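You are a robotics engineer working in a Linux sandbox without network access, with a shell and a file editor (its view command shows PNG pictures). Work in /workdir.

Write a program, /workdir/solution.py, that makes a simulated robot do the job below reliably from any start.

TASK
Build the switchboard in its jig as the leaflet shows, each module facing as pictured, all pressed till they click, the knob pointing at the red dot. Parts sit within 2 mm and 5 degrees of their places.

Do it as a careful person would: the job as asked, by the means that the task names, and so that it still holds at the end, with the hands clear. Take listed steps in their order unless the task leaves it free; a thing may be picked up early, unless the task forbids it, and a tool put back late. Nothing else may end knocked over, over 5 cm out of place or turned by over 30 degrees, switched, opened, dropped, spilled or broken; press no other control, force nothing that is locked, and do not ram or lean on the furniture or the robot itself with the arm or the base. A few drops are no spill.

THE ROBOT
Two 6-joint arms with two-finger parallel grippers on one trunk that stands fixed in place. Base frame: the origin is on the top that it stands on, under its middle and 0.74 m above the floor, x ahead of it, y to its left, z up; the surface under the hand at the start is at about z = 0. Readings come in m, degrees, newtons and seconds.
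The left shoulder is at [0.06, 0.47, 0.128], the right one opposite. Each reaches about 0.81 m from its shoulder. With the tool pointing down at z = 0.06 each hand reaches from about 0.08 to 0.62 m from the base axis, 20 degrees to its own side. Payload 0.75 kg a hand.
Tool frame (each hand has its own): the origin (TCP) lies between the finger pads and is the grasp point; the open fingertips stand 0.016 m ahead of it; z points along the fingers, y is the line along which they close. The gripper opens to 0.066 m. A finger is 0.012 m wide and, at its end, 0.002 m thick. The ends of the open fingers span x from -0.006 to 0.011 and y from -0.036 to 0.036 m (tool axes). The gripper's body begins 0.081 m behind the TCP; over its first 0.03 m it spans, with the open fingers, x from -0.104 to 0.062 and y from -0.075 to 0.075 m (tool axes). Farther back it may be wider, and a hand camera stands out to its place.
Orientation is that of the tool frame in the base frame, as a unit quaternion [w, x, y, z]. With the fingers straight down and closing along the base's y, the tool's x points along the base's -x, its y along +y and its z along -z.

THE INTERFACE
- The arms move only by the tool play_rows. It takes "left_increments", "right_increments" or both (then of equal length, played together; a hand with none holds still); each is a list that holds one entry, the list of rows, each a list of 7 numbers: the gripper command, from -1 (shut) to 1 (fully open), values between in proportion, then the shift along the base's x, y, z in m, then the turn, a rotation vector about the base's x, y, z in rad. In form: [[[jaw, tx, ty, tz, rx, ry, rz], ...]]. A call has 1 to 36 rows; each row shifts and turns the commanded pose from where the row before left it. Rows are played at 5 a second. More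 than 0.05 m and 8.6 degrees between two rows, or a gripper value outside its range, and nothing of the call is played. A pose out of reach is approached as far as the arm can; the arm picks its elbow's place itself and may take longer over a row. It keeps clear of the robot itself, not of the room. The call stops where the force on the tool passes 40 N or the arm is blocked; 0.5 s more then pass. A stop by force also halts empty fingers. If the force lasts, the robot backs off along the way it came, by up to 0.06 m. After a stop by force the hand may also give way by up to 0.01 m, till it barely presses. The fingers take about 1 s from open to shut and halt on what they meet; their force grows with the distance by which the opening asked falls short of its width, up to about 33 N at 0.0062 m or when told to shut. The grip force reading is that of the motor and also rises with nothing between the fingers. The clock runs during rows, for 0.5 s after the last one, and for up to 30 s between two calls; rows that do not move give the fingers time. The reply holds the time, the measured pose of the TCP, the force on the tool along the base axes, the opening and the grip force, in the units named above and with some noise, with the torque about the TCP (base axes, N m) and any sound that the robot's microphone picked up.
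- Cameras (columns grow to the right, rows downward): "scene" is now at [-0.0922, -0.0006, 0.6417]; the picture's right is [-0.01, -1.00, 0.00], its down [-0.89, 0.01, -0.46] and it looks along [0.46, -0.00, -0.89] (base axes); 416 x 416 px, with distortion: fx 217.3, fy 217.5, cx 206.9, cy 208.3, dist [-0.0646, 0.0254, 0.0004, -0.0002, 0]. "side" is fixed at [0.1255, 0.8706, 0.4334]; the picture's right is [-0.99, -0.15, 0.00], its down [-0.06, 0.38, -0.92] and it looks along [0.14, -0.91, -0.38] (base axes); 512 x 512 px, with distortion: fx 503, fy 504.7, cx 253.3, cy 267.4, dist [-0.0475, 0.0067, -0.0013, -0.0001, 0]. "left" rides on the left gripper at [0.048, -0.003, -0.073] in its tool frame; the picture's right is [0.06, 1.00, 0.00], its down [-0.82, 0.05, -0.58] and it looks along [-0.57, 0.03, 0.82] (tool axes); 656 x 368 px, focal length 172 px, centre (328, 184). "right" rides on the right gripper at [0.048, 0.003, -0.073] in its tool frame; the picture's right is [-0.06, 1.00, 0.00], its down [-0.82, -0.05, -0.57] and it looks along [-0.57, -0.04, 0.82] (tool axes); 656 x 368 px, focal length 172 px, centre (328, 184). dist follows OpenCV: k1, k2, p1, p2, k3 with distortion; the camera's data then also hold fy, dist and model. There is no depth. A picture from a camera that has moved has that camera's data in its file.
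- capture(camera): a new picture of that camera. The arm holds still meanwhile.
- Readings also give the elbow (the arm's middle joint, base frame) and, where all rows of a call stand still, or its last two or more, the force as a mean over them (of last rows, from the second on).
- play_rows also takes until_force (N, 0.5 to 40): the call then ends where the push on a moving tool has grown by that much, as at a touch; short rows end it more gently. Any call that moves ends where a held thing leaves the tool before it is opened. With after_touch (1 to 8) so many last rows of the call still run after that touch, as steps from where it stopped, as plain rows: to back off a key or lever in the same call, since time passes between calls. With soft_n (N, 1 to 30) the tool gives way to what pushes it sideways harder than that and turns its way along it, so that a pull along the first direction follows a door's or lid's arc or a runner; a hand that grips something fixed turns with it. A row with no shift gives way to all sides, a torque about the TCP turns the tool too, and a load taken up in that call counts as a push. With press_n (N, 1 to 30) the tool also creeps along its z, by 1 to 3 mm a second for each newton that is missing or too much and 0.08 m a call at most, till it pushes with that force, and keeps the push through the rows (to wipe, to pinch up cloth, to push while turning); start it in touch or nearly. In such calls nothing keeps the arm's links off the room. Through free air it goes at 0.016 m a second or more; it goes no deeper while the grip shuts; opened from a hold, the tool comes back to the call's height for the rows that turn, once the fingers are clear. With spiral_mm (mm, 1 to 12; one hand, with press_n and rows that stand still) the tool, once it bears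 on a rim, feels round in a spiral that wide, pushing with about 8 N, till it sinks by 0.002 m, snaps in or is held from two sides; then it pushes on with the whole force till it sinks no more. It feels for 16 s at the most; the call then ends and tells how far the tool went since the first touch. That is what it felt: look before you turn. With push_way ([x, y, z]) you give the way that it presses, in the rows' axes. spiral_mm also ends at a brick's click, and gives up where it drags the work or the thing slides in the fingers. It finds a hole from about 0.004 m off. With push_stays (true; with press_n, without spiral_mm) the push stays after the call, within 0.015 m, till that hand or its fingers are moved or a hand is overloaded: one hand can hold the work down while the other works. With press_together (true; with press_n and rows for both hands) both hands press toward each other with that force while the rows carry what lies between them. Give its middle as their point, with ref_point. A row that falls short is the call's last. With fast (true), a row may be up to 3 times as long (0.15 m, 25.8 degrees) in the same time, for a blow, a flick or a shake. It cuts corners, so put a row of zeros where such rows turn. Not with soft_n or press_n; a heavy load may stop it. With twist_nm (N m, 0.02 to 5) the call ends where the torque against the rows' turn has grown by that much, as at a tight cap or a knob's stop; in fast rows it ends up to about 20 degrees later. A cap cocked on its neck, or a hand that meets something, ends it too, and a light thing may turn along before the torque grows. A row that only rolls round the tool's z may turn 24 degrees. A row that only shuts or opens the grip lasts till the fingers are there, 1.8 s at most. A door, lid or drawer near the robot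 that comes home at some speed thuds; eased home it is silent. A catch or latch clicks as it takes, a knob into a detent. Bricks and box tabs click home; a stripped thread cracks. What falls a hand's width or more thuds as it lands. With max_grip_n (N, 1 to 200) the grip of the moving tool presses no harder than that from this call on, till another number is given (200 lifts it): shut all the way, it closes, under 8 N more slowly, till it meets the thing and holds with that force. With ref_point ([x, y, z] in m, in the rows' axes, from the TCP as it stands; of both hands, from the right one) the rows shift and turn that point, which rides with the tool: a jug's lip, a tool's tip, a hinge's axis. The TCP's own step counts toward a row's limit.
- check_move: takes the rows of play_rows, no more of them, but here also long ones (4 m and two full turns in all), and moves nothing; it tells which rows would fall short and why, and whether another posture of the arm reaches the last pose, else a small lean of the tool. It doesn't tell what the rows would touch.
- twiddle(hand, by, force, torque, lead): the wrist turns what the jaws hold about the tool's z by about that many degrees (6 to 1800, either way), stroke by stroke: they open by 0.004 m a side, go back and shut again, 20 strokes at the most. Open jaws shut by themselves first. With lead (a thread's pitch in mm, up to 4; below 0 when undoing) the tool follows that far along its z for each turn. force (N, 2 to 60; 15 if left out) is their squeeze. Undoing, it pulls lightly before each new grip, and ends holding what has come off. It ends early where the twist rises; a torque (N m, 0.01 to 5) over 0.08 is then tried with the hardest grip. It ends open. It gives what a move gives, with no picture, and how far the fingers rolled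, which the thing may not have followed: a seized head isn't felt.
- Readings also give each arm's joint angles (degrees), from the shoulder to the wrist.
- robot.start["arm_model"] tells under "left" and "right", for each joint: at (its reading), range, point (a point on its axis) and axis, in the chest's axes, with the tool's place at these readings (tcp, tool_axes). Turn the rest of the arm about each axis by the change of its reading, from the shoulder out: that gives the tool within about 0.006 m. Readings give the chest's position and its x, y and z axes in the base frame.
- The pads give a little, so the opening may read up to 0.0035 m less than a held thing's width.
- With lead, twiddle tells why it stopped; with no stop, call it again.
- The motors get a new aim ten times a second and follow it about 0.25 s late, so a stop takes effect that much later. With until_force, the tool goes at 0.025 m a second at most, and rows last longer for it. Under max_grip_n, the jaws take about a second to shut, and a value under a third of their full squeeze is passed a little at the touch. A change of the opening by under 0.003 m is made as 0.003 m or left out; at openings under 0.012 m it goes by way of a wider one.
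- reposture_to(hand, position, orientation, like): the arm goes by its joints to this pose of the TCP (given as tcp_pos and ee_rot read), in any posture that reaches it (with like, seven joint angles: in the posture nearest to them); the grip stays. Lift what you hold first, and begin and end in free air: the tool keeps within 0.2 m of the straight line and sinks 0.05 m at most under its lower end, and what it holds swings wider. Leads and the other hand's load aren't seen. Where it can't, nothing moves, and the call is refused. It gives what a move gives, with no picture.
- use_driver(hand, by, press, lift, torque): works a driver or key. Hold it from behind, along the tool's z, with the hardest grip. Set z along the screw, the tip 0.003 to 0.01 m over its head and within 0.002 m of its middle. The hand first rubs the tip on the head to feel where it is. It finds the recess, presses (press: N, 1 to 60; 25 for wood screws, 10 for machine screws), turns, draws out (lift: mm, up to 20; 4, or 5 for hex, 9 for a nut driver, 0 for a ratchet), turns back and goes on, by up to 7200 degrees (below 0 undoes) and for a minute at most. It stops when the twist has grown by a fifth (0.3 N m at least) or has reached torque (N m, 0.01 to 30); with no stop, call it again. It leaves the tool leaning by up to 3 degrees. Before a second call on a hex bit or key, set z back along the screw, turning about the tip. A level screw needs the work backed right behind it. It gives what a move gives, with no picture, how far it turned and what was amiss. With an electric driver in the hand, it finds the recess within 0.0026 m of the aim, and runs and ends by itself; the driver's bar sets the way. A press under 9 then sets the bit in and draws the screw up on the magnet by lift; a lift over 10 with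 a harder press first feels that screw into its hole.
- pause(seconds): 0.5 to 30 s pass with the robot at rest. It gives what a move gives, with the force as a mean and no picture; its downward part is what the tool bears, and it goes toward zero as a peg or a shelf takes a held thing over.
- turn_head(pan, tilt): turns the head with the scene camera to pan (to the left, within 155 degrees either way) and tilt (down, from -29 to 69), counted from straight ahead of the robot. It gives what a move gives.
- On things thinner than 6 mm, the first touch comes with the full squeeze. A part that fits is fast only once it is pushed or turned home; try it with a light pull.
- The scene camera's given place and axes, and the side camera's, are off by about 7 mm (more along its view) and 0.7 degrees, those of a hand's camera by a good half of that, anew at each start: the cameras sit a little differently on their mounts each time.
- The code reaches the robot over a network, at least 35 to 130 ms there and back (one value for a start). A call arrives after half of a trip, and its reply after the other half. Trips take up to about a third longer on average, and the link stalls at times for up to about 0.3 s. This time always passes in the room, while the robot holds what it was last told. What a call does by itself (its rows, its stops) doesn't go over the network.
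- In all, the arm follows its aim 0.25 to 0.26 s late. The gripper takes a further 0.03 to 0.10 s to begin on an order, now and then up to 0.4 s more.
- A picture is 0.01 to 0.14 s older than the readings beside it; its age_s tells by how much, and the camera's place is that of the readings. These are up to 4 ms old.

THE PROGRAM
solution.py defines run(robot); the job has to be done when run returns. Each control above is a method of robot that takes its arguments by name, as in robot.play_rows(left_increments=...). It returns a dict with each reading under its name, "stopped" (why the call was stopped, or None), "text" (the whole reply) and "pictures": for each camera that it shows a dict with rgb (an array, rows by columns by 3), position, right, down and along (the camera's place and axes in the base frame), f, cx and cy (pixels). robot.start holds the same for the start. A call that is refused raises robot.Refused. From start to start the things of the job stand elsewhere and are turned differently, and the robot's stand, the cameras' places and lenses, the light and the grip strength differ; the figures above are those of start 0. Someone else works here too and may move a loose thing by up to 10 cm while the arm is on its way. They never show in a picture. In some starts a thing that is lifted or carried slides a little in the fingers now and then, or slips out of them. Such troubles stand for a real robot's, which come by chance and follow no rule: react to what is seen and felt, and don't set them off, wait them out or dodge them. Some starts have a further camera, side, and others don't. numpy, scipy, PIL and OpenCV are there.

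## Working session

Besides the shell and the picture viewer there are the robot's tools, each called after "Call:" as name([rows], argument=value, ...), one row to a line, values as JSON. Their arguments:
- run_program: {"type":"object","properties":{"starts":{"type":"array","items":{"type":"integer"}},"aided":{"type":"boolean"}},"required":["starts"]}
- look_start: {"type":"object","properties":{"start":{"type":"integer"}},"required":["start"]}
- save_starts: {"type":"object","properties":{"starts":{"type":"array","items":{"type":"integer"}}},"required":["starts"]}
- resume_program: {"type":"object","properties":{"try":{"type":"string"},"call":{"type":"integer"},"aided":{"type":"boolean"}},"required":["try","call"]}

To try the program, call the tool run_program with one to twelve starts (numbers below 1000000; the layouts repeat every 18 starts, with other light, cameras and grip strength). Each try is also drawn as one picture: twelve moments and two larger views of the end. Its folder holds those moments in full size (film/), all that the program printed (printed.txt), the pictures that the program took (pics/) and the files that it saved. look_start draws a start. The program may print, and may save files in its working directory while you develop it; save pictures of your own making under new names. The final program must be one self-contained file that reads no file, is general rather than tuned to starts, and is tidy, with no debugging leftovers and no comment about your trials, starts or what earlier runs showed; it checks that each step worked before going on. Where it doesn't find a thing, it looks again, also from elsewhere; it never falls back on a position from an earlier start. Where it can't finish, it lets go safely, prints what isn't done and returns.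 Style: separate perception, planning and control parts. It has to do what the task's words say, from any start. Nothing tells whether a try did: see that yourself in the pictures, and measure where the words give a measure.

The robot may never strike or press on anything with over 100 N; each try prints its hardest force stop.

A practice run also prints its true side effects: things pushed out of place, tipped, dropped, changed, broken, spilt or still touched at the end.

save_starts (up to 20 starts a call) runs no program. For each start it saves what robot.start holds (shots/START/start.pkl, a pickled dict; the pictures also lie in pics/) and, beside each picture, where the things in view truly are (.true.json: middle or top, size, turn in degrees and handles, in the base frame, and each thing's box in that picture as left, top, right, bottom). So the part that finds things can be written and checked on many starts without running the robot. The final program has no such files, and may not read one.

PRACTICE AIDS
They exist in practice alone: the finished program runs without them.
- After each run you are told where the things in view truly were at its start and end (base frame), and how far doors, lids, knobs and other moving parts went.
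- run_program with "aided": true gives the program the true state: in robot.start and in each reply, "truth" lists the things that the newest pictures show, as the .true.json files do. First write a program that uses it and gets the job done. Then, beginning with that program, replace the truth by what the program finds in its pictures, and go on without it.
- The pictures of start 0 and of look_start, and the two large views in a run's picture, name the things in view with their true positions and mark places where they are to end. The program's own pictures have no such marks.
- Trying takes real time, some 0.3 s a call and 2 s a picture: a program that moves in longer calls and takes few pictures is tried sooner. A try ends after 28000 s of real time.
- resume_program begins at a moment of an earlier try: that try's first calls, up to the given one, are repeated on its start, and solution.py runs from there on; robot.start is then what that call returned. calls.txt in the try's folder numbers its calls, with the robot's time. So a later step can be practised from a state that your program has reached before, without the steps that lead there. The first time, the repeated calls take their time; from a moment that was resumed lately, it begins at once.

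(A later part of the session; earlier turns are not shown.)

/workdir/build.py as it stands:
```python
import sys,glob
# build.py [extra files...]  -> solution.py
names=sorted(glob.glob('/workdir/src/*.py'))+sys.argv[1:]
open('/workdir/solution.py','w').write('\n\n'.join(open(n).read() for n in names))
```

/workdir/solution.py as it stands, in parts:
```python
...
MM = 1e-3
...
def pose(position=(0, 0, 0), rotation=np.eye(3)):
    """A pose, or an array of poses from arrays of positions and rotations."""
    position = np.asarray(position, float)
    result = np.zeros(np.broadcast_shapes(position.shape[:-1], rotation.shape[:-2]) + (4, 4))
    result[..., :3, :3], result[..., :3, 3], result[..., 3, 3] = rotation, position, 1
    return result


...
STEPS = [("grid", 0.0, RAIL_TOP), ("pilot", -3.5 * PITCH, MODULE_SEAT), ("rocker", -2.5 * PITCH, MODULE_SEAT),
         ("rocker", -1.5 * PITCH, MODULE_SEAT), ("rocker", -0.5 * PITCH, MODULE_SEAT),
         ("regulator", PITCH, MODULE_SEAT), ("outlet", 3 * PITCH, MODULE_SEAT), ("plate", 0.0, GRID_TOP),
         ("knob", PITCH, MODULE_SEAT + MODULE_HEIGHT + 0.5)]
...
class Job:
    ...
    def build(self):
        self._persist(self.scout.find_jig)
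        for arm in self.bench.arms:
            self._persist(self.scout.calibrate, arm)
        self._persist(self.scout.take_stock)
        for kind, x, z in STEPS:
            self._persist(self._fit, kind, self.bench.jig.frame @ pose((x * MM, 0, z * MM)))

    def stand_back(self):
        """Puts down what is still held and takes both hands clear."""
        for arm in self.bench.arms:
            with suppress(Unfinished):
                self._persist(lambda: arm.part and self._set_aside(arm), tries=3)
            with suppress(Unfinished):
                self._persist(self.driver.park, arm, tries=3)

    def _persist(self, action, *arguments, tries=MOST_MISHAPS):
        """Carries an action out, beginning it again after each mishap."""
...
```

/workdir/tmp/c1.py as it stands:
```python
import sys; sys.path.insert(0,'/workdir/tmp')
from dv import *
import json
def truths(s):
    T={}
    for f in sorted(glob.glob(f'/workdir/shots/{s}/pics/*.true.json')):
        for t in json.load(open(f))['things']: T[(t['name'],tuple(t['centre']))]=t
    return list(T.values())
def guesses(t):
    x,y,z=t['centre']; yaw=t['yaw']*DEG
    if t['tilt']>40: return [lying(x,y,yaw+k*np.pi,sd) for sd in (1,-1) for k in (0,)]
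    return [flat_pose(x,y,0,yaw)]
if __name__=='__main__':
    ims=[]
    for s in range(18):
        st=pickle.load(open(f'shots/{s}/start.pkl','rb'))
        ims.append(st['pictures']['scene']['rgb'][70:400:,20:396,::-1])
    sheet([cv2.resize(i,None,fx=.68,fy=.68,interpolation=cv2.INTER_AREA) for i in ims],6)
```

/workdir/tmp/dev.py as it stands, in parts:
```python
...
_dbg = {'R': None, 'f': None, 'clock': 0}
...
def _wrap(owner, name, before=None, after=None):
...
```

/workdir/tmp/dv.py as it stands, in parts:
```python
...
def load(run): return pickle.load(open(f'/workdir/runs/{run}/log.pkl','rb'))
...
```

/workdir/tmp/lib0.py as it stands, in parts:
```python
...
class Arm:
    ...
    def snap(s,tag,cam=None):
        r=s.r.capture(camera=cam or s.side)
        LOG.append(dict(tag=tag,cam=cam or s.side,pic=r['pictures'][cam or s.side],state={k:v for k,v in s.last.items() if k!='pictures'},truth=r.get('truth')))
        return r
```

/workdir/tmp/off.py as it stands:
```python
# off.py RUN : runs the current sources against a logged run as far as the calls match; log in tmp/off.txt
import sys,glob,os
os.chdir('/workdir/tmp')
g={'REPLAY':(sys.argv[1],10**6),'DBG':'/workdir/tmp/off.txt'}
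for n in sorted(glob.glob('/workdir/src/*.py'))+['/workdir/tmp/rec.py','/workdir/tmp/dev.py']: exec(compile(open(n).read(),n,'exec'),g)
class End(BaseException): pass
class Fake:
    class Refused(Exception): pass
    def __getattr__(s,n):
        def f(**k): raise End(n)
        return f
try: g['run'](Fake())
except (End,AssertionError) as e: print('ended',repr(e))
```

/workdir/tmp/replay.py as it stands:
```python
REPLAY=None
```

View /workdir/runs/022_start9/film.png

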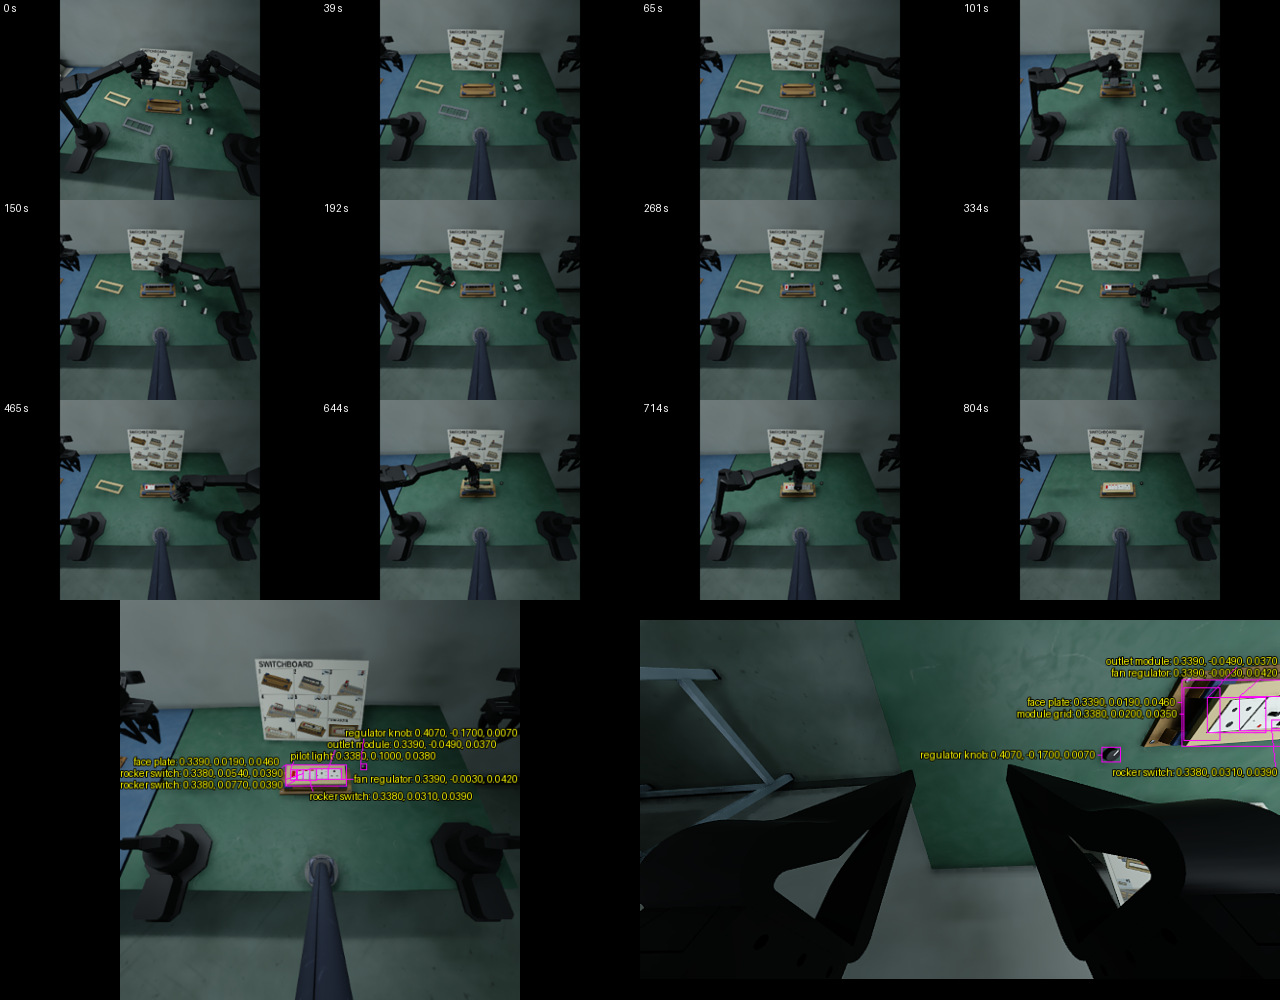

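```bash
cd /workdir; ls tmp/*.png | head -50; ls pics d3 d5 | head -40; cat tmp/calls.py; python3 tmp/calls.py 022_start9 426-446 | cut -c1-220
```

```text
tmp/a.png
tmp/b.png
tmp/m0.png
tmp/m1.png
tmp/m2.png
d3:
00.png
01.png
02.png
03.png
04.png
05.png
06.png
07.png
08.png
09.png
10.png
11.png
12.png
13.png
14.png
15.png
16.png
17.png
18.png
19.png
20.png
21.png
22.png
23.png
24.png
25.png
26.png
27.png
28.png

d5:
00.png
01.png
02.png
03.png
04.png
05.png
06.png
07.png
# calls.py run a-b : compact listing of calls
import sys; sys.path.insert(0,'/workdir/tmp')
from dv import *
run=sys.argv[1]; a,_,b=sys.argv[2].partition('-'); a=int(a); b=int(b or a)
n=-1
np.set_printoptions(suppress=True,linewidth=200,precision=3)
for e in load(run):
    if e[0]=='note': continue
    n+=1
    if not a<=n<=b: continue
    if e[0]=='play_rows':
        side='left' if 'left_increments' in e[1] else 'right'
        rows=np.array(e[1][side+'_increments'][0]); r=e[2]
        if isinstance(r,str): print(n,'REFUSED',r); continue
        opts={k:v for k,v in e[1].items() if 'incr' not in k}
        print(n,side[0],f'{len(rows)}rows jaw{(rows[-1,0]+1)*33:.0f}',(rows[:,1:4].sum(0)*1000).round(1),np.degrees(rows[:,4:].sum(0)).round(1),opts or '','->',f"{r['clock']:.0f}s",np.array(r[side+'_tcp_pos']),'q',r[side+'_joint angles'],'F',r[side+'_force'],f"w{r[side+'_grip_width']*1000:.1f}",r.get('heard') or '',(r['stopped'] or '')[:90])
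    else: print(n,e[0],e[1])
426 capture {'camera': 'left'}
427 l 7rows jaw64 [ 33.6   5.7 -38.1] [16.8  1.1 -0.5]  -> 660s [ 0.337  0.019  0.092] q [58.2, 37.9, 0.0, 59.0, 0.7, 83.3, -29.9] F [-4.3, 5.5, -1.4] w63.5  
428 capture {'camera': 'left'}
429 l 4rows jaw64 [ -1.6  -0.4 -19.8] [ 0.6 -0.4 -0.2]  -> 662s [ 0.339  0.019  0.077] q [58.5, 39.0, 0.0, 60.0, -0.4, 81.3, -29.4] F [1.6, -1.5, 1.5] w63.5  
430 l 4rows jaw64 [ 0.5  1.4 -9. ] [-0.4  0.6 -0.1]  -> 664s [ 0.337  0.019  0.069] q [58.3, 39.1, 0.0, 61.4, 0.4, 79.7, -29.7] F [-0.1, -0.5, 6.6] w63.5  
431 l 2rows jaw64 [ 1.   0.4 -1.1] [ 0.1 -0.3  0.3]  -> 665s [ 0.337  0.019  0.068] q [58.3, 39.1, 0.0, 61.5, 0.5, 79.7, -29.8] F [0.5, -0.7, 8.4] w63.5  
432 l 2rows jaw64 [-1.3 -0.7 -3. ] [ 0.1  0.1 -0.2]  -> 666s [ 0.337  0.018  0.068] q [58.3, 39.1, 0.0, 61.5, 0.5, 79.4, -29.9] F [2.1, -3.0, 16.0] w63.7  
433 l 2rows jaw64 [-0.5 -0.4 -2. ] [ 0.  -0.  -0.1]  -> 667s [ 0.337  0.018  0.068] q [58.3, 38.9, 0.0, 62.0, 0.5, 78.8, -29.9] F [1.5, -5.1, 16.6] w63.7  
434 l 2rows jaw64 [-0.1 -0.1 -2. ] [ 0. -0. -0.]  -> 668s [ 0.337  0.018  0.068] q [58.3, 38.7, 0.0, 62.4, 0.5, 78.4, -29.9] F [3.0, -3.2, 17.2] w63.7  
435 l 2rows jaw64 [-0.1 -0.1 -2. ] [ 0. -0. -0.]  -> 669s [ 0.338  0.018  0.067] q [58.3, 38.6, 0.0, 62.6, 0.5, 78.1, -29.9] F [2.0, -2.7, 16.8] w63.5  
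436 l 2rows jaw64 [ 0. -0. -2.] [ 0. -0.  0.]  -> 670s [ 0.338  0.018  0.067] q [58.3, 38.6, 0.0, 62.6, 0.5, 78.0, -29.9] F [2.2, -1.9, 19.9] w63.7  
437 l 2rows jaw64 [ 0. -0. -2.] [ 0. -0.  0.]  -> 671s [ 0.338  0.017  0.067] q [58.3, 38.5, 0.0, 62.7, 0.5, 77.9, -29.9] F [1.4, -1.1, 20.5] w63.7  
438 l 2rows jaw64 [ 0. -0. -2.] [ 0. -0.  0.]  -> 672s [ 0.338  0.017  0.067] q [58.3, 38.5, 0.0, 62.8, 0.5, 77.7, -30.0] F [0.7, 1.5, 22.2] w63.8  
439 l 2rows jaw64 [ 0. -0. -2.] [ 0. -0.  0.]  -> 673s [ 0.338  0.017  0.068] q [58.3, 38.3, 0.0, 63.1, 0.5, 77.3, -30.0] F [-1.4, 1.7, 23.8] w63.7  
440 l 2rows jaw64 [ 0. -0. -2.] [ 0. -0.  0.]  -> 674s [ 0.338  0.017  0.068] q [58.3, 38.2, 0.0, 63.3, 0.5, 77.2, -30.1] F [-0.7, 2.8, 25.2] w63.8  
441 l 2rows jaw64 [ 0. -0. -2.] [ 0. -0.  0.]  -> 675s [ 0.338  0.017  0.068] q [58.3, 38.2, 0.0, 63.3, 0.5, 77.1, -30.1] F [-0.9, 4.0, 26.6] w63.8  
442 l 2rows jaw64 [ 0. -0. -2.] [ 0. -0.  0.]  -> 676s [ 0.338  0.017  0.068] q [58.3, 38.2, 0.0, 63.3, 0.5, 77.0, -30.2] F [-0.1, 3.4, 28.7] w64.0  
443 l 2rows jaw64 [ 0. -0. -2.] [ 0. -0.  0.]  -> 677s [ 0.338  0.017  0.068] q [58.3, 38.0, 0.0, 63.6, 0.5, 76.7, -30.3] F [-0.4, 3.5, 31.4] w64.2  
444 l 2rows jaw64 [ 0. -0. -2.] [ 0. -0.  0.]  -> 678s [ 0.338  0.017  0.068] q [58.3, 37.9, 0.0, 63.7, 0.5, 76.5, -30.5] F [-2.2, 5.6, 35.3] w64.2  
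445 l 5rows jaw64 [ 0.2 -2.8 92.9] [-4.2 -2.1 -1. ]  -> 680s [ 0.336  0.019  0.104] q [58.3, 36.3, 0.0, 59.5, 0.5, 82.8, -30.6] F [0.4, 0.4, -3.0] w63.5  
446 capture {'camera': 'left'}
```

```bash
cd /workdir; grep -v "refit\|held \|step " runs/022_start1/dbg.txt | cut -c1-170 | tail -n +16
```

```text
#29 58s   jig 0.97 [ 0.2  1.5  0.9  0.3 -0.6 -0. ]
#31 61s examine rocker [ 0.197 -0.075] 0.5
#31 61s    recognise [ 0.195 -0.074] -> rocker 1.36 (0.172,-0.074,0.010) right side y-167
#33 64s examine rocker [ 0.354 -0.164] 0.8
#33 64s    recognise [ 0.355 -0.16 ] -> rocker 1.33 (0.373,-0.174,0.010) right side y-36
#33 64s    recognise [ 0.298 -0.163] -> None
#35 67s examine knob [ 0.428 -0.183] 0.6
#35 67s    recognise [ 0.429 -0.179] -> knob 1.30 (0.428,-0.179,0.002) upright y57
#37 69s examine rocker [ 0.35  -0.267] 0.96
#37 69s    recognise [ 0.348 -0.266] -> outlet 1.38 (0.344,-0.257,0.001) upright y-13
#39 72s examine rocker [ 0.29  -0.414] 0.95
#39 72s    recognise [ 0.288 -0.401] -> regulator 1.26 (0.287,-0.400,0.002) upright y167
#41 76s examine rocker [ 0.191 -0.318] 0.74
#41 76s    recognise [ 0.198 -0.308] -> rocker 1.29 (0.209,-0.328,0.011) right side y-53
#43 79s examine rocker [ 0.467 -0.015] 0.48
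#43 79s    recognise [ 0.462 -0.014] -> pilot 1.30 (0.465,-0.038,0.009) left side y106
#43 79s PICK left grid (0.207,0.248,0.000) upright y168 lean 0 w26
#50 92s   jaw 0 -> 25.2
#52 94s SEAT left grid
#53 95s !!! MISHAP <run_path>.Mishap: the left arm was stopped ['_persist', '_fit', '_move', 'seat', 'travel', '_drive', 'follow_joints', '_send']
#56 99s examine grid [0.209 0.246] 2.0
#56 99s    recognise [0.209 0.246] -> grid 1.35 (0.209,0.243,-0.001) upright y164
#56 99s PICK left grid (0.209,0.243,-0.001) upright y164 lean 0 w26
#62 110s   jaw 0 -> 25.2
#64 112s SEAT left grid
#66 116s    sight board [-0.4  0.1 -0.2 -0.3  0.4 -0.1] part in board [-2.4  0.9 86.2 -0.4  1.  -0.4]
#69 119s    sight board [ 0.4  0.2  0.1  0.1  0.2 -0. ] part in board [ 1.5  2.1 59.7  7.9 -2.2  0.1]
#73 128s    sight board [-0.1 -0.2  0.3  0.1 -0.2  0. ] part in board [ 0.2 -0.1 30.2 -0.7 -0.2 -0.1]
#75 130s   pushed [ 0.5 -0.1 -0.4 -0.2 -0.1  0. ] [ 0.8 -0.1  6.6] clicks 0
#75 130s   let go (0.303,0.024,0.030) upright y-90 [ 0.8 -0.1  6.6]
#77 133s   jaw 35 -> 35.2
#79 134s    sight board [-0.   0.1 -0.4 -0.5  0.1  0. ] part in board [ 0.7  0.8 29.6 -0.1  0.2  0.2]
#79 134s SEATED
#79 134s PICK left pilot (0.465,-0.038,0.009) left side y106 lean 33 w45
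#85 144s   jaw 0 -> 43.8
#87 146s PUT left pilot (0.350,0.210,0.000) upright y-120
#93 159s   let go (0.351,0.209,0.000) upright y-120 [-1.1  1.6  7.5]
#95 162s   jaw 58 -> 57.8
#96 163s PICK left pilot (0.351,0.209,0.000) upright y-120 lean 0 w45
#102 172s   jaw 0 -> 43.8
#104 173s SEAT left pilot
#106 176s    sight board [0.  0.1 0.6 0.1 0.5 0.1] part in board [-81.9  -0.8  84.6   0.7   0.1   0. ]
#109 178s    sight board [ 0.2 -0.3 -0.6 -0.1  0.1 -0.2] part in board [-81.6  -3.2  63.9  -6.7  -9.5   0.1]
#113 186s    sight board [-0.2  0.6 -0.3 -0.1  0.1  0.1] part in board [-80.5   0.5  27.    0.2   1.    0.1]
#119 192s   pushed [-0.5 -1.1  0.5 -0.4 -0.1  0.1] [-4.   4.  19.5] clicks 1
#119 192s   let go (0.302,0.104,0.022) upright y-90 [-4.   4.  19.5]
#121 194s   jaw 54 -> 53.8
#122 195s SEATED
#122 195s PICK left rocker (0.172,-0.074,0.010) right side y-167 lean 25 w45
#128 205s   jaw 0 -> 43.8
#130 207s PUT left rocker (0.320,0.210,0.000) upright y60
#137 220s   let go (0.320,0.209,0.001) upright y60 [-2.1  2.8 12. ]
#139 222s   jaw 58 -> 57.8
#140 224s PICK left rocker (0.320,0.209,0.001) upright y60 lean 0 w45
#146 236s   jaw 0 -> 43.9
#148 238s SEAT left rocker
#150 243s    sight board [0.1 0.1 0.5 0.3 0.5 0. ] part in board [-58.4  -0.2  85.    1.2  -0.5   0.1]
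#153 246s    sight board [ 0.2 -0.2 -0.8  0.1  0.   0.1] part in board [-56.6   4.   63.4   7.    9.4  -0.5]
#157 253s    sight board [-0.  -0.3 -0.2 -0.3  0.2 -0.1] part in board [-56.8   0.6  28.7   0.2   0.8  -0.2]
#164 260s   pushed [-0.5 -0.3 -0.3 -0.1 -0.2 -0.1] [-5.   6.6 20.7] clicks 2
#164 260s   let go (0.302,0.081,0.021) upright y-90 [-5.   6.6 20.7]
#166 263s   jaw 54 -> 53.8
#167 264s SEATED
#167 264s PICK right rocker (0.373,-0.174,0.010) right side y-36 lean 25 w45
#174 279s   jaw 0 -> 43.9
#176 280s PUT right rocker (0.410,0.000,0.000) upright y-60
#183 291s   let go (0.411,0.002,0.000) upright y-60 [0.6 0.  4.4]
#185 293s   jaw 58 -> 57.8
#186 294s PICK left rocker (0.411,0.002,0.000) upright y-60 lean 15 w45
#193 308s   jaw 0 -> 43.8
#195 310s SEAT left rocker
#197 313s    sight board [ 0.5 -0.3  0.2  0.2  0.6 -0.1] part in board [-33.   -0.1  87.4   0.7  -1.3   0.2]
#200 318s    sight board [-0.1 -0.3 -0.3  0.   0.   0.1] part in board [-33.4   4.4  62.5   7.1   9.7  -0.3]
#204 325s    sight board [ 0.5  0.7 -0.1 -0.2 -0.2 -0.1] part in board [-33.4   0.5  27.9   0.1  -0.1   0.1]
#211 332s   pushed [-0.6 -1.4 -0.1 -0.7 -0.2 -0.2] [-5.1  5.7 19.6] clicks 3
#211 332s   let go (0.303,0.057,0.022) upright y-90 [-5.1  5.7 19.6]
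#213 334s   jaw 54 -> 53.8
#214 336s SEATED
#214 336s !!! MISHAP <run_path>.Mishap: the rocker cannot be taken as it lies ['_persist', '_fit', '_move']
#218 345s examine rocker [ 0.199 -0.314] 2.0
#218 345s    recognise [ 0.197 -0.307] -> rocker 1.25 (0.209,-0.328,0.011) right side y-54
#218 345s !!! MISHAP <run_path>.Mishap: the rocker cannot be taken as it lies ['_persist', '_fit', '_move']
#221 351s examine rocker [ 0.199 -0.315] 2.0
#221 351s    recognise [ 0.197 -0.308] -> rocker 1.30 (0.209,-0.328,0.011) right side y-54
#221 351s !!! MISHAP <run_path>.Mishap: the rocker cannot be taken as it lies ['_persist', '_fit', '_move']
#224 356s examine rocker [ 0.199 -0.315] 2.0
#224 356s    recognise [ 0.197 -0.308] -> rocker 1.31 (0.209,-0.328,0.011) right side y-54
#224 356s !!! MISHAP <run_path>.Mishap: the rocker cannot be taken as it lies ['_persist', '_fit', '_move']
#227 361s examine rocker [ 0.199 -0.314] 2.0
#227 361s    recognise [ 0.197 -0.307] -> rocker 1.30 (0.209,-0.328,0.011) right side y-54
#227 361s !!! MISHAP <run_path>.Mishap: the rocker cannot be taken as it lies ['_persist', '_fit', '_move']
#230 366s examine rocker [ 0.199 -0.314] 2.0
#230 366s    recognise [ 0.197 -0.307] -> rocker 1.29 (0.209,-0.328,0.011) right side y-54
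#230 366s !!! MISHAP <run_path>.Mishap: the rocker cannot be taken as it lies ['_persist', '_fit', '_move']
#233 372s examine rocker [ 0.199 -0.315] 2.0
#233 372s    recognise [ 0.197 -0.308] -> rocker 1.31 (0.209,-0.328,0.011) right side y-54
#233 372s !!! MISHAP <run_path>.Mishap: the rocker cannot be taken as it lies ['_persist', '_fit', '_move']
#236 377s examine rocker [ 0.199 -0.314] 2.0
#236 377s    recognise [ 0.197 -0.307] -> rocker 1.30 (0.209,-0.328,0.011) right side y-54
#236 377s !!! MISHAP <run_path>.Mishap: the rocker cannot be taken as it lies ['_persist', '_fit', '_move']
#238 383s END cpu 44s
```

```bash
cd /workdir; grep -v "refit\|step " runs/022_start3/dbg.txt | cut -c1-170 | tail -n +16 | grep -v "jaw\|examine\|recognise" | head -150
```

```text
#29 55s   jig 0.95 [-0.4 -0.1 -0.6 -0.2 -0.2  0. ]
#31 58s   jig 0.85 [-0.6  1.   1.   0.3 -0.1  0.1]
#45 79s PICK left grid (0.197,0.290,0.000) upright y115 lean 15 w26
#48 88s PICK left grid (0.198,0.290,-0.001) upright y-65 lean 20 w13
#56 102s    held grid -> 0.79 slip [-0.1  0.2 -0.  -0.6 -0.3 -0.1]
#56 102s PUT left grid (0.200,-0.060,-0.001) upright y90
#62 115s   let go (0.200,-0.061,0.000) upright y90 [ 2.7 -0.4  8.9]
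#65 118s PICK right grid (0.200,-0.061,0.000) upright y90 lean 0 w26
#74 135s    held grid -> 0.87 slip [ 0.2 -0.1 -0.1 -0.4  0.2  0.2]
#74 135s SEAT right grid
#76 141s    held grid -> 0.72 slip [-0.3 -0.1 -0.1  0.  -0.1 -0.2]
#76 141s    sight board [-0.3  0.1 -0.6 -0.2  0.6  0.1] part in board [-2.   0.1 86.5  1.3  0.9  0.2]
#79 144s    held grid -> 0.84 slip [ 0.   0.  -0.   0.  -0.1 -0. ]
#79 144s    sight board [ 0.1  0.6  0.7 -1.   0.2 -0.2] part in board [-3.5  0.2 59.4  6.5  3.3 -0.3]
#83 152s    held grid -> 0.80 slip [ 0.1 -0.1 -0.   0.6 -0.7  0. ]
#83 152s    sight board [ 0.2  0.7  0.3  0.2 -0.   0.1] part in board [ 1.4 -0.5 31.  -0.8  0.3  0.1]
#85 154s   pushed [ 1.5 -3.7  0.8 -0.3 -0.1  0.1] [-1.5 -6.6  5.6] clicks 0
#85 154s   let go (0.337,-0.089,0.031) upright y-90 [-1.5 -6.6  5.6]
#89 157s    sight board [ 0.  -1.1  0.3  0.7 -0.3  0.1] part in board [-0.5  0.4 30.   0.1  0.3 -0. ]
#89 157s SEATED
#89 157s PICK right pilot (0.135,-0.302,0.007) left side y-178 lean 4 w32
#93 165s !!! MISHAP <run_path>.Mishap: the pilot is not where it was ['_persist', '_fit', '_move', 'pick', 'track']
#101 175s specks [('ro', 0.04, -0.26, 0.45)]
#103 179s PICK right pilot (0.062,-0.244,0.006) left side y-157 lean 42 w45
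#111 195s    held pilot -> 0.81 slip [ 0.3 -0.2 -1.   0.3  4.6  0.7]
#111 195s PUT right pilot (0.410,0.074,0.010) left side y90
#118 208s   let go (0.410,0.074,0.010) left side y90 [-7.7 -9.   6. ]
#121 212s PICK left pilot (0.410,0.074,0.010) left side y90 lean 32 w45
#130 227s    held pilot -> 0.88 slip [ 0.7  0.1  0.  -0.1  0.3 -0. ]
#130 227s PUT left pilot (0.350,0.090,0.000) upright y-120
#137 240s   let go (0.349,0.088,-0.000) upright y-120 [-0.1  2.1  4.9]
#140 244s PICK left pilot (0.349,0.088,-0.000) upright y-120 lean 15 w45
#148 254s    held pilot -> 0.97 slip [-1.4  0.1  0.  -0.1 -0.6 -0.1]
#148 254s SEAT left pilot
#150 256s    held pilot -> 0.80 slip [-0.  -0.   0.  -0.2 -0.1  0.2]
#150 256s    sight board [ 0.3 -0.1 -0.2 -0.1  0.4 -0. ] part in board [-82.7  -2.   87.2   0.7   0.4  -0.3]
#153 259s    held pilot -> 0.82 slip [ 0.  -0.   0.  -0.3  0.1 -0. ]
#153 259s    sight board [ 0.2  0.9 -0.2  0.1 -0.   0. ] part in board [-82.1  -3.2  62.2  -6.8  -9.5  -0. ]
#157 266s    held pilot -> 0.88 slip [-0.3 -0.   0.  -0.  -1.7 -0.1]
#157 266s    sight board [-0.4  0.1 -0.3  0.   0.1 -0.1] part in board [-78.7  -0.3  27.8   0.   -2.    0.3]
#165 274s   pushed [-0.1 -2.6  0.2 -0.8 -0.3  0.1] [-5.7  4.8 15.2] clicks 1
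#165 274s   let go (0.335,-0.009,0.021) upright y-90 [-5.7  4.8 15.2]
#168 277s SEATED
#168 277s PICK right rocker (0.361,-0.280,0.009) right side y-89 lean 26 w45
#177 292s    held rocker -> 0.98 slip [ 2.1 -0.1  0.5 -0.1  1.1 -0.1]
#177 292s PUT right rocker (0.320,-0.270,0.000) upright y-60
#183 302s   let go (0.320,-0.269,0.001) upright y-60 [-1.8 -1.7  9.3]
#186 305s PICK right rocker (0.320,-0.269,0.001) upright y-60 lean 0 w45
#194 319s    held rocker -> 0.89 slip [-0.9 -0.2  0.   0.1 -0.1 -0.1]
#194 319s SEAT right rocker
#196 322s    held rocker -> 0.77 slip [-0.2 -0.   0.   0.1 -0.2 -0. ]
#196 322s    sight board [ 0.4 -0.9 -0.3 -0.4  0.6  0.1] part in board [-58.4  -2.8  84.9   0.8   0.7  -0.2]
#199 324s    held rocker -> 0.74 slip [-0.1 -0.   0.   0.2 -0.1  0. ]
#199 324s    sight board [-0.1  0.  -0.3 -0.  -0.2 -0. ] part in board [-57.2  -5.4  62.9  -7.4   9.5   0.1]
#203 332s    held rocker -> 0.77 slip [ 0.   0.  -0.  -0.1  0.1  0. ]
#203 332s    sight board [-0.4  0.3  0.4 -0.  -0.6 -0.1] part in board [-56.2  -0.4  25.5  -0.2  -0.1  -0.2]
#209 337s   pushed [ 1.6 -0.6 -0.5  0.3 -0.6 -0.1] [ 2.1 -0.8 16. ] clicks 1
#209 337s   let go (0.337,-0.030,0.021) upright y-90 [ 2.1 -0.8 16. ]
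#212 340s SEATED
#212 340s PICK right rocker (0.217,-0.237,0.008) right side y-56 lean 2 w45
#220 357s    held rocker -> 0.81 slip [ 1.6 -0.  -0.1  0.2  1.3  0. ]
#220 357s PUT right rocker (0.282,-0.255,0.010) right side y120
#228 373s   let go (0.285,-0.252,0.008) right side y120 [-1.1 -1.9 15.4]
#231 377s PICK right rocker (0.285,-0.252,0.008) right side y120 lean 47 w45
#239 392s    held rocker -> 0.79 slip [ 0.2 -0.5 -1.3  1.   0.9  0.5]
#239 392s PUT right rocker (0.320,-0.270,0.000) upright y-60
#246 404s   let go (0.324,-0.268,-0.000) upright y-60 [-1.1 -2.3 10.1]
#249 408s PICK right rocker (0.324,-0.268,-0.000) upright y-60 lean 0 w45
#257 417s    held rocker -> 0.85 slip [-0.9 -0.2 -0.   0.2 -0.1  0. ]
#257 417s SEAT right rocker
#259 420s    held rocker -> 0.75 slip [-0.2 -0.1 -0.   0.1 -0.3  0. ]
#259 420s    sight board [-0.2 -0.1 -0.8 -0.4 -0.4  0.1] part in board [-33.3  -2.   89.   -0.4   1.   -0.2]
#262 423s    held rocker -> 0.73 slip [-0.  -0.  -0.   0.1 -0.1  0.1]
#262 423s    sight board [-0.2  0.2  0.3 -0.1 -0.1 -0. ] part in board [-33.5  -5.3  62.5  -7.2   9.4  -0. ]
#266 430s    held rocker -> 0.74 slip [-0.   0.1 -0.  -0.2 -0.1  0. ]
#266 430s    sight board [ 0.3 -0.9  0.1  0.1  0.4 -0. ] part in board [-33.2  -0.3  26.6   0.5  -0.4  -0.3]
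#280 444s   pushed [ 2.1 -1.   0.1  1.1 -0.8 -0.1] [ -3.8 -11.4  34.4] clicks 1
#280 444s   let go (0.337,-0.053,0.021) upright y-90 [ -3.8 -11.4  34.4]
#284 447s    sight board [-0.3  0.5  0.2 -0.1 -0.2  0. ] part in board [-33.7   0.8  23.3   0.9  -2.3   0.9]
#284 447s  press
#286 449s    sight board [ 0.3  0.2 -0.4 -0.  -0.   0. ] part in board [-33.9   0.7  23.2   0.3  -1.5   1.5]
#301 464s   pushed [ 3.4  0.4  3.3  1.5 -1.2 -0.4] [-3.9 -8.2 35.8] clicks 1
#303 466s    sight board [0.5 0.1 0.3 0.1 0.9 0. ] part in board [-33.6   0.6  23.2   1.2  -2.5  -0.3]
#303 466s  press
#305 468s    sight board [-0.3 -0.1 -0.3 -0.   0.1  0. ] part in board [-33.4   1.1  23.6   2.1  -3.1   0. ]
#318 481s   pushed [ 2.4  4.5  0.2  1.6 -1.1  0.1] [ 0.3 -1.8 26.8] clicks 2
#319 482s SEATED
#319 482s PICK right rocker (0.211,-0.402,0.007) right side y93 lean 19 w32
#327 496s    held rocker -> 0.95 slip [-0.   0.3 -0.1  0.4 -0.2 -0.1]
#327 496s PUT right rocker (0.282,-0.315,0.010) right side y120
#334 506s   let go (0.284,-0.316,0.009) right side y120 [ 1.6 -0.2 11.7]
#337 510s PICK right rocker (0.284,-0.316,0.009) right side y120 lean 32 w45
#345 520s    held rocker -> 0.95 slip [ 0.2 -0.1 -0.  -0.1  2.6  0.1]
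#345 520s PUT right rocker (0.320,-0.270,0.000) upright y-60
#352 533s   let go (0.323,-0.269,0.001) upright y-60 [-1.6 -4.5 11.5]
#355 536s PICK right rocker (0.323,-0.269,0.001) upright y-60 lean 0 w45
#363 546s    held rocker -> 0.80 slip [ 1.4 -0.  -0.   0.1 -0.1  0. ]
#363 546s SEAT right rocker
#365 549s    held rocker -> 0.69 slip [ -1.6   0.4  -5.2   0.9 -17.6   0.5]
#365 549s    sight board [ 0.2  0.  -0.5  0.1 -0.6 -0. ] part in board [-19.6   1.2  91.2   0.   17.3  -0.6]
#368 554s    held rocker -> 0.85 slip [-0.7 -0.1  0.   0.2 -2.3 -0.4]
#368 554s    sight board [ 0.2 -0.3  0.1 -0.1  0.1  0. ] part in board [-12.1   5.   60.5   7.2  11.4   0.4]
#368 554s !!! MISHAP <run_path>.Mishap: the rocker is not held fit for seating ['_persist', '_fit', '_move', 'seat', '_enter', '_sight_held']
#369 556s PUT right rocker (0.230,-0.120,0.000) upright y180
#374 564s   let go (0.232,-0.120,0.005) upright y-180 [ 0.9 -0.4 11.2]
#377 567s PICK right rocker (0.232,-0.120,0.005) upright y-180 lean 0 w45
#385 577s    held rocker -> 0.91 slip [-0.5 -0.1 -0.   0.2  0.4 -0.1]
#385 577s SEAT right rocker
#387 581s    held rocker -> 0.63 slip [ -5.5  -0.4   1.7   0.5 -19.8  -0.2]
#387 581s    sight board [ 0.   0.  -0.5  0.1 -0.5  0. ] part in board [-23.3   2.2  86.7   0.6  19.6   0. ]
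#390 586s    held rocker -> 0.82 slip [ 3.   0.8 -5.7  0.8  1.4  0.5]
#390 586s    sight board [-0.1 -0.5  0.   0.   0.   0. ] part in board [-9.7  2.9 69.2  7.9  7.7 -0.2]
#393 588s    held rocker -> 0.79 slip [ 0.1  0.  -0.   0.1  0.2  0.1]
#393 588s    sight board [ 0.2  0.2  0.1 -0.   0.  -0. ] part in board [-11.5   4.9  64.    7.2   9.6  -0.2]
#397 596s    held rocker -> 0.91 slip [ 0.1 -0.1 -0.  -0.1  0.6  0.1]
#397 596s    sight board [0.2 0.1 0.  0.1 0.3 0. ] part in board [-12.3   0.1  40.7   0.7  -0.2  -0.5]
#401 601s    held rocker -> 0.79 slip [ 0.   0.1 -0.   0.1 -0.   0. ]
#401 601s    sight board [-0.2 -0.2 -0.4 -0.2 -0.1  0. ] part in board [-13.8   3.   64.1   7.3   9.8   0.1]
#404 603s    held rocker -> 0.77 slip [ 0.  -0.  -0.   0.   0.1  0.1]
#404 603s    sight board [-0.   0.3  0.4  0.1 -0.1  0. ] part in board [-11.    5.   59.1   6.9   8.7   0. ]
#408 611s    held rocker -> 0.78 slip [ 0.3  0.   0.2 -0.5  2.8  0.1]
#408 611s    sight board [ 0.3 -0.1  0.1 -0.   0.2  0. ] part in board [-12.    0.6  39.8   0.5  -2.1  -0.3]
#412 617s    held rocker -> 0.88 slip [-1.5  0.1 -0.9  0.2 -7.3 -0.3]
#412 617s    sight board [-0.2 -0.1 -0.   0.  -0.1 -0. ] part in board [-15.2   4.8  65.7   7.4  17.    0.4]
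#412 617s !!! MISHAP <run_path>.Mishap: the rocker is not held fit for seating ['_persist', '_fit', '_move', 'seat', '_enter', '_sight_held']
#413 618s PUT right rocker (0.230,-0.120,0.000) upright y180
#418 627s   let go (0.230,-0.119,0.004) upright y180 [1.5 0.1 9.5]
#421 630s PICK right rocker (0.230,-0.119,0.004) upright y180 lean 0 w45
#429 639s    held rocker -> 0.84 slip [-0.7 -0.1 -0.  -0.1  0.8  0. ]
#429 639s SEAT right rocker
#431 643s    held rocker -> 0.62 slip [-0.1 -0.1 -0.   0.3  0.2  0.2]
#431 643s    sight board [ 0.1  0.  -0.4  0.1 -0.3  0.1] part in board [-11.5   2.6  84.8   0.6  -0.4  -0.8]
#434 648s    held rocker -> 0.65 slip [  0.6   0.6  -2.7  -0.4 -22.3  -0.2]
#434 648s    sight board [-0.2 -0.1 -0.3  0.2  0.1 -0. ] part in board [-17.4  -2.8  68.8  -7.1  31.5  -1.1]
#437 655s    held rocker -> 0.80 slip [-3.4  0.2 -2.9  0.4 -1.6  0.4]
#437 655s    sight board [ 0.3 -0.1  0.5 -0.3 -0.   0. ] part in board [-17.3  -2.5  65.   -6.6  11.4  -0.3]
#437 655s !!! MISHAP <run_path>.Mishap: the rocker is not held fit for seating ['_persist', '_fit', '_move', 'seat', '_enter', '_sight_held']
#438 656s PUT right rocker (0.230,-0.120,0.000) upright y180
#443 664s   let go (0.231,-0.120,0.005) upright y-180 [ 1.  -1.1 10.1]
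#446 668s PICK right rocker (0.231,-0.120,0.005) upright y-180 lean 0 w45
#454 677s    held rocker -> 0.89 slip [ 0.  -0.1 -0.   0.2  0.8 -0.1]
#454 677s SEAT right rocker
#456 681s    held rocker -> 0.62 slip [-0.8 -0.5  2.4  0.4  0.7  0.4]
#456 681s    sight board [ 0.3 -0.2 -0.5  0.1 -0.3  0. ] part in board [-10.9   2.2  85.6   1.   -1.1  -0.5]
#459 686s    held rocker -> 0.66 slip [ 0.7  0.3 -2.2 -0.   0.1 -0.1]
#459 686s    sight board [-0.5  0.2  0.1 -0.   0.3  0.1] part in board [-12.5  -2.5  67.2  -6.3   9.8   0. ]
#462 691s    held rocker -> 0.77 slip [ -2.8   0.6  -4.6   0.  -18.7   0.3]
#462 691s    sight board [ 0.   0.2 -0.3  0.2 -0.2 -0. ] part in board [-20.7  -0.6  65.6  -7.5  27.4  -2. ]
#462 691s !!! MISHAP <run_path>.Mishap: the rocker is not held fit for seating ['_persist', '_fit', '_move', 'seat', '_enter', '_sight_held']
#463 695s PUT right rocker (0.230,-0.120,0.000) upright y180
```

```bash
cd /workdir; grep -v "refit\|step " runs/022_start4/dbg.txt | cut -c1-170 | tail -n +16 | grep -v "jaw\|examine\|recognise" | grep -n -i "rocker\|mishap\|outlet\|regul\|pushed" | head -120; cat tmp/p1.py
```

```text
14:#69 118s   pushed [ 0.  -0.3 -0.5 -0.5 -0.1 -0. ] [-2.6  0.9  2. ] clicks 0
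35:#135 220s   pushed [ 1.2 -0.4 -0.8 -0.3 -0.5 -0. ] [ 0.4  2.  20.2] clicks 1
38:#138 223s PICK left rocker (0.427,-0.010,0.009) right side y83 lean 21 w32
39:#146 236s    held rocker -> 0.93 slip [-1.2  0.3  0.   0.5 -0.4  0.1]
40:#146 236s PUT left rocker (0.192,0.135,0.010) right side y-120
42:#157 256s PICK left rocker (0.192,0.136,0.008) right side y-120 lean 47 w45
43:#165 267s    held rocker -> 0.85 slip [-2.2  0.9  1.8  0.5  1.2 -0.9]
44:#165 267s PUT left rocker (0.290,0.210,0.000) upright y60
46:#177 286s PICK left rocker (0.293,0.210,-0.007) upright y60 lean 0 w45
47:#185 295s    held rocker -> 0.86 slip [ 0.1 -0.   0.   0.3 -0.3 -0.1]
48:#185 295s SEAT left rocker
49:#187 300s    held rocker -> 0.81 slip [ 0.   0.1 -0.   0.3 -0.2  0.1]
51:#190 304s    held rocker -> 0.76 slip [-0.   0.1  0.  -0.1  0.   0. ]
53:#194 311s    held rocker -> 0.89 slip [-0.   0.  -0.  -0.1 -0.2 -0.1]
55:#201 318s   pushed [ 1.  -0.5 -0.6 -0.8 -0.6  0.2] [ 0.3  2.5 16.5] clicks 2
58:#204 321s PICK right rocker (0.283,-0.182,0.009) right side y-114 lean 26 w45
59:#213 337s    held rocker -> 0.95 slip [ 0.5 -0.1 -0.   0.1  0.4 -0.3]
60:#213 337s PUT right rocker (0.470,0.060,0.000) upright y-90
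62:#223 352s PICK left rocker (0.469,0.060,-0.001) upright y-90 lean 15 w45
63:#232 368s    held rocker -> 0.94 slip [-1.1  0.1  0.  -0.4 -0.6  0.4]
64:#232 368s SEAT left rocker
65:#234 370s    held rocker -> 0.94 slip [ 0.  -0.   0.  -0.1 -0.2 -0.2]
67:#237 373s    held rocker -> 0.81 slip [-0.1 -0.   0.  -0.1 -0.3 -0.2]
69:#241 380s    held rocker -> 0.92 slip [ 0.3 -0.   0.  -0.   0.9  0. ]
71:#254 393s   pushed [ 1.9 -0.8  1.1 -0.8 -0.5  0.4] [-8.1 16.7 33.3] clicks 2
76:#269 410s   pushed [ 1.9  0.4  0.9 -0.3 -0.2  0.1] [-1.2  6.1 18.9] clicks 3
78:#270 411s PICK right rocker (0.333,-0.428,0.010) right side y135 lean 32 w45
79:#279 425s    held rocker -> 0.92 slip [ 1.  -0.1  0.  -0.1  0.9  0.2]
80:#279 425s PUT right rocker (0.230,-0.150,0.000) upright y-60
82:#289 441s PICK right rocker (0.232,-0.148,-0.001) upright y-60 lean 15 w45
83:#297 455s    held rocker -> 0.73 slip [ 1.5 -0.   0.  -0.1 -1.3 -0.1]
84:#297 455s SEAT right rocker
85:#299 457s    held rocker -> 0.85 slip [ -0.1   0.   -2.   -1.  -10.4  -0.3]
87:#299 457s !!! MISHAP <run_path>.Mishap: the rocker is not held fit for seating ['_persist', '_fit', '_move', 'seat', '_enter', '_sight_held']
88:#299 457s PUT right rocker (0.200,-0.090,0.000) upright y-30
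90:#308 470s PICK right rocker (0.199,-0.089,0.003) upright y-30 lean 15 w45
91:#316 479s    held rocker -> 0.80 slip [ 0.3 -0.2 -0.  -0.  -0.2  0. ]
92:#316 479s SEAT right rocker
93:#318 482s    held rocker -> 0.74 slip [-0.   0.   0.  -0.1  1.  -0.1]
95:#321 485s    held rocker -> 0.85 slip [ 0.   0.   0.   0.1 -0.7 -0.5]
97:#324 487s    held rocker -> 0.85 slip [-0.1  0.  -0.  -0.  -0.6 -0.2]
99:#328 495s    held rocker -> 0.79 slip [-0.1  0.   0.  -0.3  0.7  0.5]
101:#345 512s   pushed [ 0.6  1.5  1.3  1.4 -0.8  0.2] [ -7.5 -17.3  32.7] clicks 0
106:#367 534s   pushed [ 1.9  4.6  0.7  2.4 -1.1 -0.2] [ 1.   0.  24.7] clicks 1
108:#368 536s PICK right regulator (0.206,0.016,-0.000) upright y76 lean 1 w45
109:#376 549s    held regulator -> 0.74 slip [ 0.6 -0.1  0.   0.1 -0.4  0.1]
110:#376 549s SEAT right regulator
111:#378 556s    held regulator -> 0.73 slip [-0.  -0.   0.   0.1  0.3 -0. ]
113:#381 559s    held regulator -> 0.72 slip [ 0.  -0.1 -0.   0.1  0.   0.1]
115:#385 566s    held regulator -> 0.80 slip [-0.1  0.   0.   0.  -0.4 -0.1]
117:#402 583s   pushed [ 0.8  1.9  0.6  1.7 -1.  -0. ] [-5.7 -8.5 33. ] clicks 1
122:#416 597s   pushed [-0.  -0.3  0.5  0.6 -0.4  0.2] [-0.9 -0.1 18.5] clicks 2
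124:#417 598s !!! MISHAP <run_path>.Mishap: the outlet cannot be taken as it lies ['_persist', '_fit', '_move']
125:#420 604s !!! MISHAP <run_path>.Mishap: the outlet cannot be taken as it lies ['_persist', '_fit', '_move']
126:#423 609s !!! MISHAP <run_path>.Mishap: the outlet cannot be taken as it lies ['_persist', '_fit', '_move']
127:#426 615s !!! MISHAP <run_path>.Mishap: the outlet cannot be taken as it lies ['_persist', '_fit', '_move']
128:#429 620s !!! MISHAP <run_path>.Mishap: the outlet cannot be taken as it lies ['_persist', '_fit', '_move']
129:#432 625s !!! MISHAP <run_path>.Mishap: the outlet cannot be taken as it lies ['_persist', '_fit', '_move']
130:#435 630s !!! MISHAP <run_path>.Mishap: the outlet cannot be taken as it lies ['_persist', '_fit', '_move']
131:#438 636s !!! MISHAP <run_path>.Mishap: the outlet cannot be taken as it lies ['_persist', '_fit', '_move']
import sys,time; sys.path.insert(0,'/workdir/tmp')
from c1 import *
class Fake:
    def __init__(s,st): s.start=st
def world(s,rng,jit=0):
    st=pickle.load(open(f'shots/{s}/start.pkl','rb')); v=View(st['pictures']['scene'])
    B=Bench([Arm(Fake(st),sd) for sd in ('left','right')])
    jig=find_large(v,'jig',(.28,0,0),.35); B.set_jig(jig,find_leaflet(v,jig.frame)); B.places=TopView(v,[]).table_places(.03)
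    E=[]
    for t in truths(s):
        if KIND.get(t['name']) in('grid','plate'): E.append(find_large(v,KIND[t['name']],(.25,0,0),.55).frame[:2,3]-t['centre'][:2])
    E=np.mean(E,0)
    for t in truths(s):
        t['centre'][:2]+=E
        if t['name'] in KIND:
            k=KIND[t['name']]; rest='upright' if t['tilt']<40 else rng.choice(['left side','right side'])
            B.loose.append(Part(k,resting(k,rest,np.r_[t['centre'][:2],0],np.array([t['yaw']*DEG+jit*rng.uniform(0,7)]))[0]))
    for a in B.arms: park(a)
    return B
def park(a): a.joints=a.model.joints(pose(a.chain.shoulder*(1,1,0)+(.25,0,.26),DOWN)); a.parked=True
def drive(B,a,goal,opening,part=None,g=None):
    for o in B.arms:
        if o is not a: park(o)
    a.parked=False
    p=B.room(a,part).route(goal,opening,None if part is None else part_balls(part.shape,inverse(g.tool)))
    a.joints=a.model.joints(goal)
    return 'NOROUTE' if p is None else len(p)
if __name__=='__main__':
  for s in map(int,sys.argv[2:]):
    rng=np.random.default_rng(s+int(sys.argv[1])*100); B=world(s,rng,int(sys.argv[1])>0); t0=time.time(); out=f'{s} jig {B.jig.frame[:2,3]} cal {[len(calibration_poses(B.room(a),B.jig.frame)) for a in B.arms]} looks {sum(look_pose([B.room(a) for a in B.arms],p.middle*(1,1,0)) is not None for p in B.loose)}:'
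    for kind,x,z in STEPS:
        seat=B.jig.frame@pose((x*MM,0,z*MM)); part=min((p for p in B.loose if p.kind==kind),key=lambda p:length(p.middle-B.jig.middle)); out+=f' | {kind[:3]}'
        for n in range(5):
            c=MovePlanner(B,part,seat).first_grasp()
            if c is None: out+=' NOGRASP'; break
            a,g=c; r1=drive(B,a,part.frame@g.tool@pose(-STANDOFF*Z),g.opening); a.joints=a.model.joints(B.room(a).raised(part.frame@g.tool,LIFT))
            lean=np.degrees(np.arccos(min(1,-(part.frame@g.tool)[2,2])))
            T=MovePlanner(B,part,seat).destination(a,g)
            if T is None: out+=' NODEST'; break
            fin=np.allclose(T[:3,3],seat[:3,3])
            r2=drive(B,a,B.room(a).raised(T@g.tool,CARRYING_HEIGHT-T[2,3] if fin else LIFT),g.width,part,g); part.frame=T
            out+=f' {a.side[0]}{lean:.0f}({r1},{r2})'
            if fin: break
            a.joints=a.model.joints(T@g.tool@pose(-STANDOFF*Z))
        B.add_fitted(part,seat)
    print(out,f'{time.time()-t0:.0f}s',flush=True)
```

```bash
cd /workdir; cat >> tmp/dev.py <<'EOF'

# ---- snapshots of the job's state before each move
import io, sys, types
_mod = sys.modules['sol'] = types.ModuleType('sol')
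for _n, _c in list(globals().items()):
    if isinstance(_c, type) and _n in 'Job Bench Arm Driver Scout Fitter Chain ArmModel Part Speck Prism Shape Grasp'.split():
        _c.__module__ = 'sol'; setattr(_mod, _n, _c)
class _P(pickle.Pickler):
    def persistent_id(s, o): return 'robot' if isinstance(o, Recorder) else None
class _U(pickle.Unpickler):
    def persistent_load(s, i): return _dbg['R']
_snaps = {}
def _snap(job, *a):
    f = io.BytesIO(); _P(f).dump(job); _snaps[sum(e[0] != 'note' for e in _dbg['R'].log) - 1] = f.getvalue()
def load_snap(name, call): return _U(io.BytesIO(pickle.load(open(f'/workdir/runs/{name}/snap.pkl', 'rb'))[call])).load()
_wrap(Job, '_move', before=_snap)
_replay_run = run
def run(robot):
    global _plain_run, REPLAY
    if REPLAY and 'DBG' not in globals():
        name, call = REPLAY; REPLAY = None
        def _plain_run(R):
            R.log = [e for e in pickle.load(open(f'/workdir/runs/{name}/log.pkl', 'rb')) if e[0] != 'note'][:call + 1]
            job = load_snap(name, call)
            if 'experiment' in globals(): return experiment(job)
            try:
                for kind, x, z in STEPS[len(job.bench.fitted):]:
                    job._persist(job._fit, kind, job.bench.jig.frame @ pose((x * MM, 0, z * MM)))
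            except Unfinished as reason: print('Not done', reason)
            job.stand_back()
    try: _replay_run(robot)
    finally: pickle.dump(_snaps, open(f'/workdir/runs/{REPLAY[0]}/snap.pkl' if REPLAY else 'snap.pkl', 'wb'))
EOF
cat > b.sh <<'EOF'
#!/bin/bash
# b.sh [run call [experiment.py]] : development build; with arguments, for resume_program from a snapshot
cd /workdir
if [ -n "$1" ]; then echo "REPLAY=('$1',$2)" > tmp/replay.py; else echo "REPLAY=None" > tmp/replay.py; fi
python3 build.py tmp/rec.py tmp/replay.py tmp/dev.py $3 && python3 -c "import ast;ast.parse(open('solution.py').read())"
EOF
cat > tmp/sn.py <<'EOF'
# from sn import *: the current sources with dev helpers; load_snap(run, call)
import sys,glob,os
os.chdir('/workdir'); DBG='/dev/null'
for _f in sorted(glob.glob('/workdir/src/*.py'))+['/workdir/tmp/rec.py','/workdir/tmp/dev.py']: exec(compile(open(_f).read(),_f,'exec'),globals())
np.set_printoptions(suppress=True,linewidth=200,precision=3)
def dbg(*a): print(*a)
def _shot(*a): pass
def log_of(run): return [e for e in pickle.load(open(f'/workdir/runs/{run}/log.pkl','rb')) if e[0]!='note']
def snaps_of(run): return list(pickle.load(open(f'/workdir/runs/{run}/snap.pkl','rb')))
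fr=_fr
EOF
sed -i 's#/workdir/tmp/off.txt#/workdir/tmp/off_'"'"'+sys.argv[1]+'"'"'.txt#' tmp/off.py
(python3 tmp/off.py 022_start9 | tail -1; python3 tmp/off.py 022_start1 | tail -1) & (python3 tmp/off.py 022_start4 | tail -1;  python3 tmp/off.py 022_start3 | tail -1); wait; ls -la runs/022*/snap.pkl
```

```text
Not done: outlet, plate, knob (too many mishaps)
Not done: plate, knob (too many mishaps)
Not done: rocker, regulator, outlet, plate, knob (too many mishaps)
Not done: rocker, regulator, outlet, plate, knob (too many mishaps)
-rw-r--r-- 1 agent agent  9685629 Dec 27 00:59 runs/022_start1/snap.pkl
-rw-r--r-- 1 agent agent 20825407 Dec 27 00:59 runs/022_start3/snap.pkl
-rw-r--r-- 1 agent agent 16100119 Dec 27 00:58 runs/022_start4/snap.pkl
-rw-r--r-- 1 agent agent 17725918 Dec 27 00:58 runs/022_start9/snap.pkl
```

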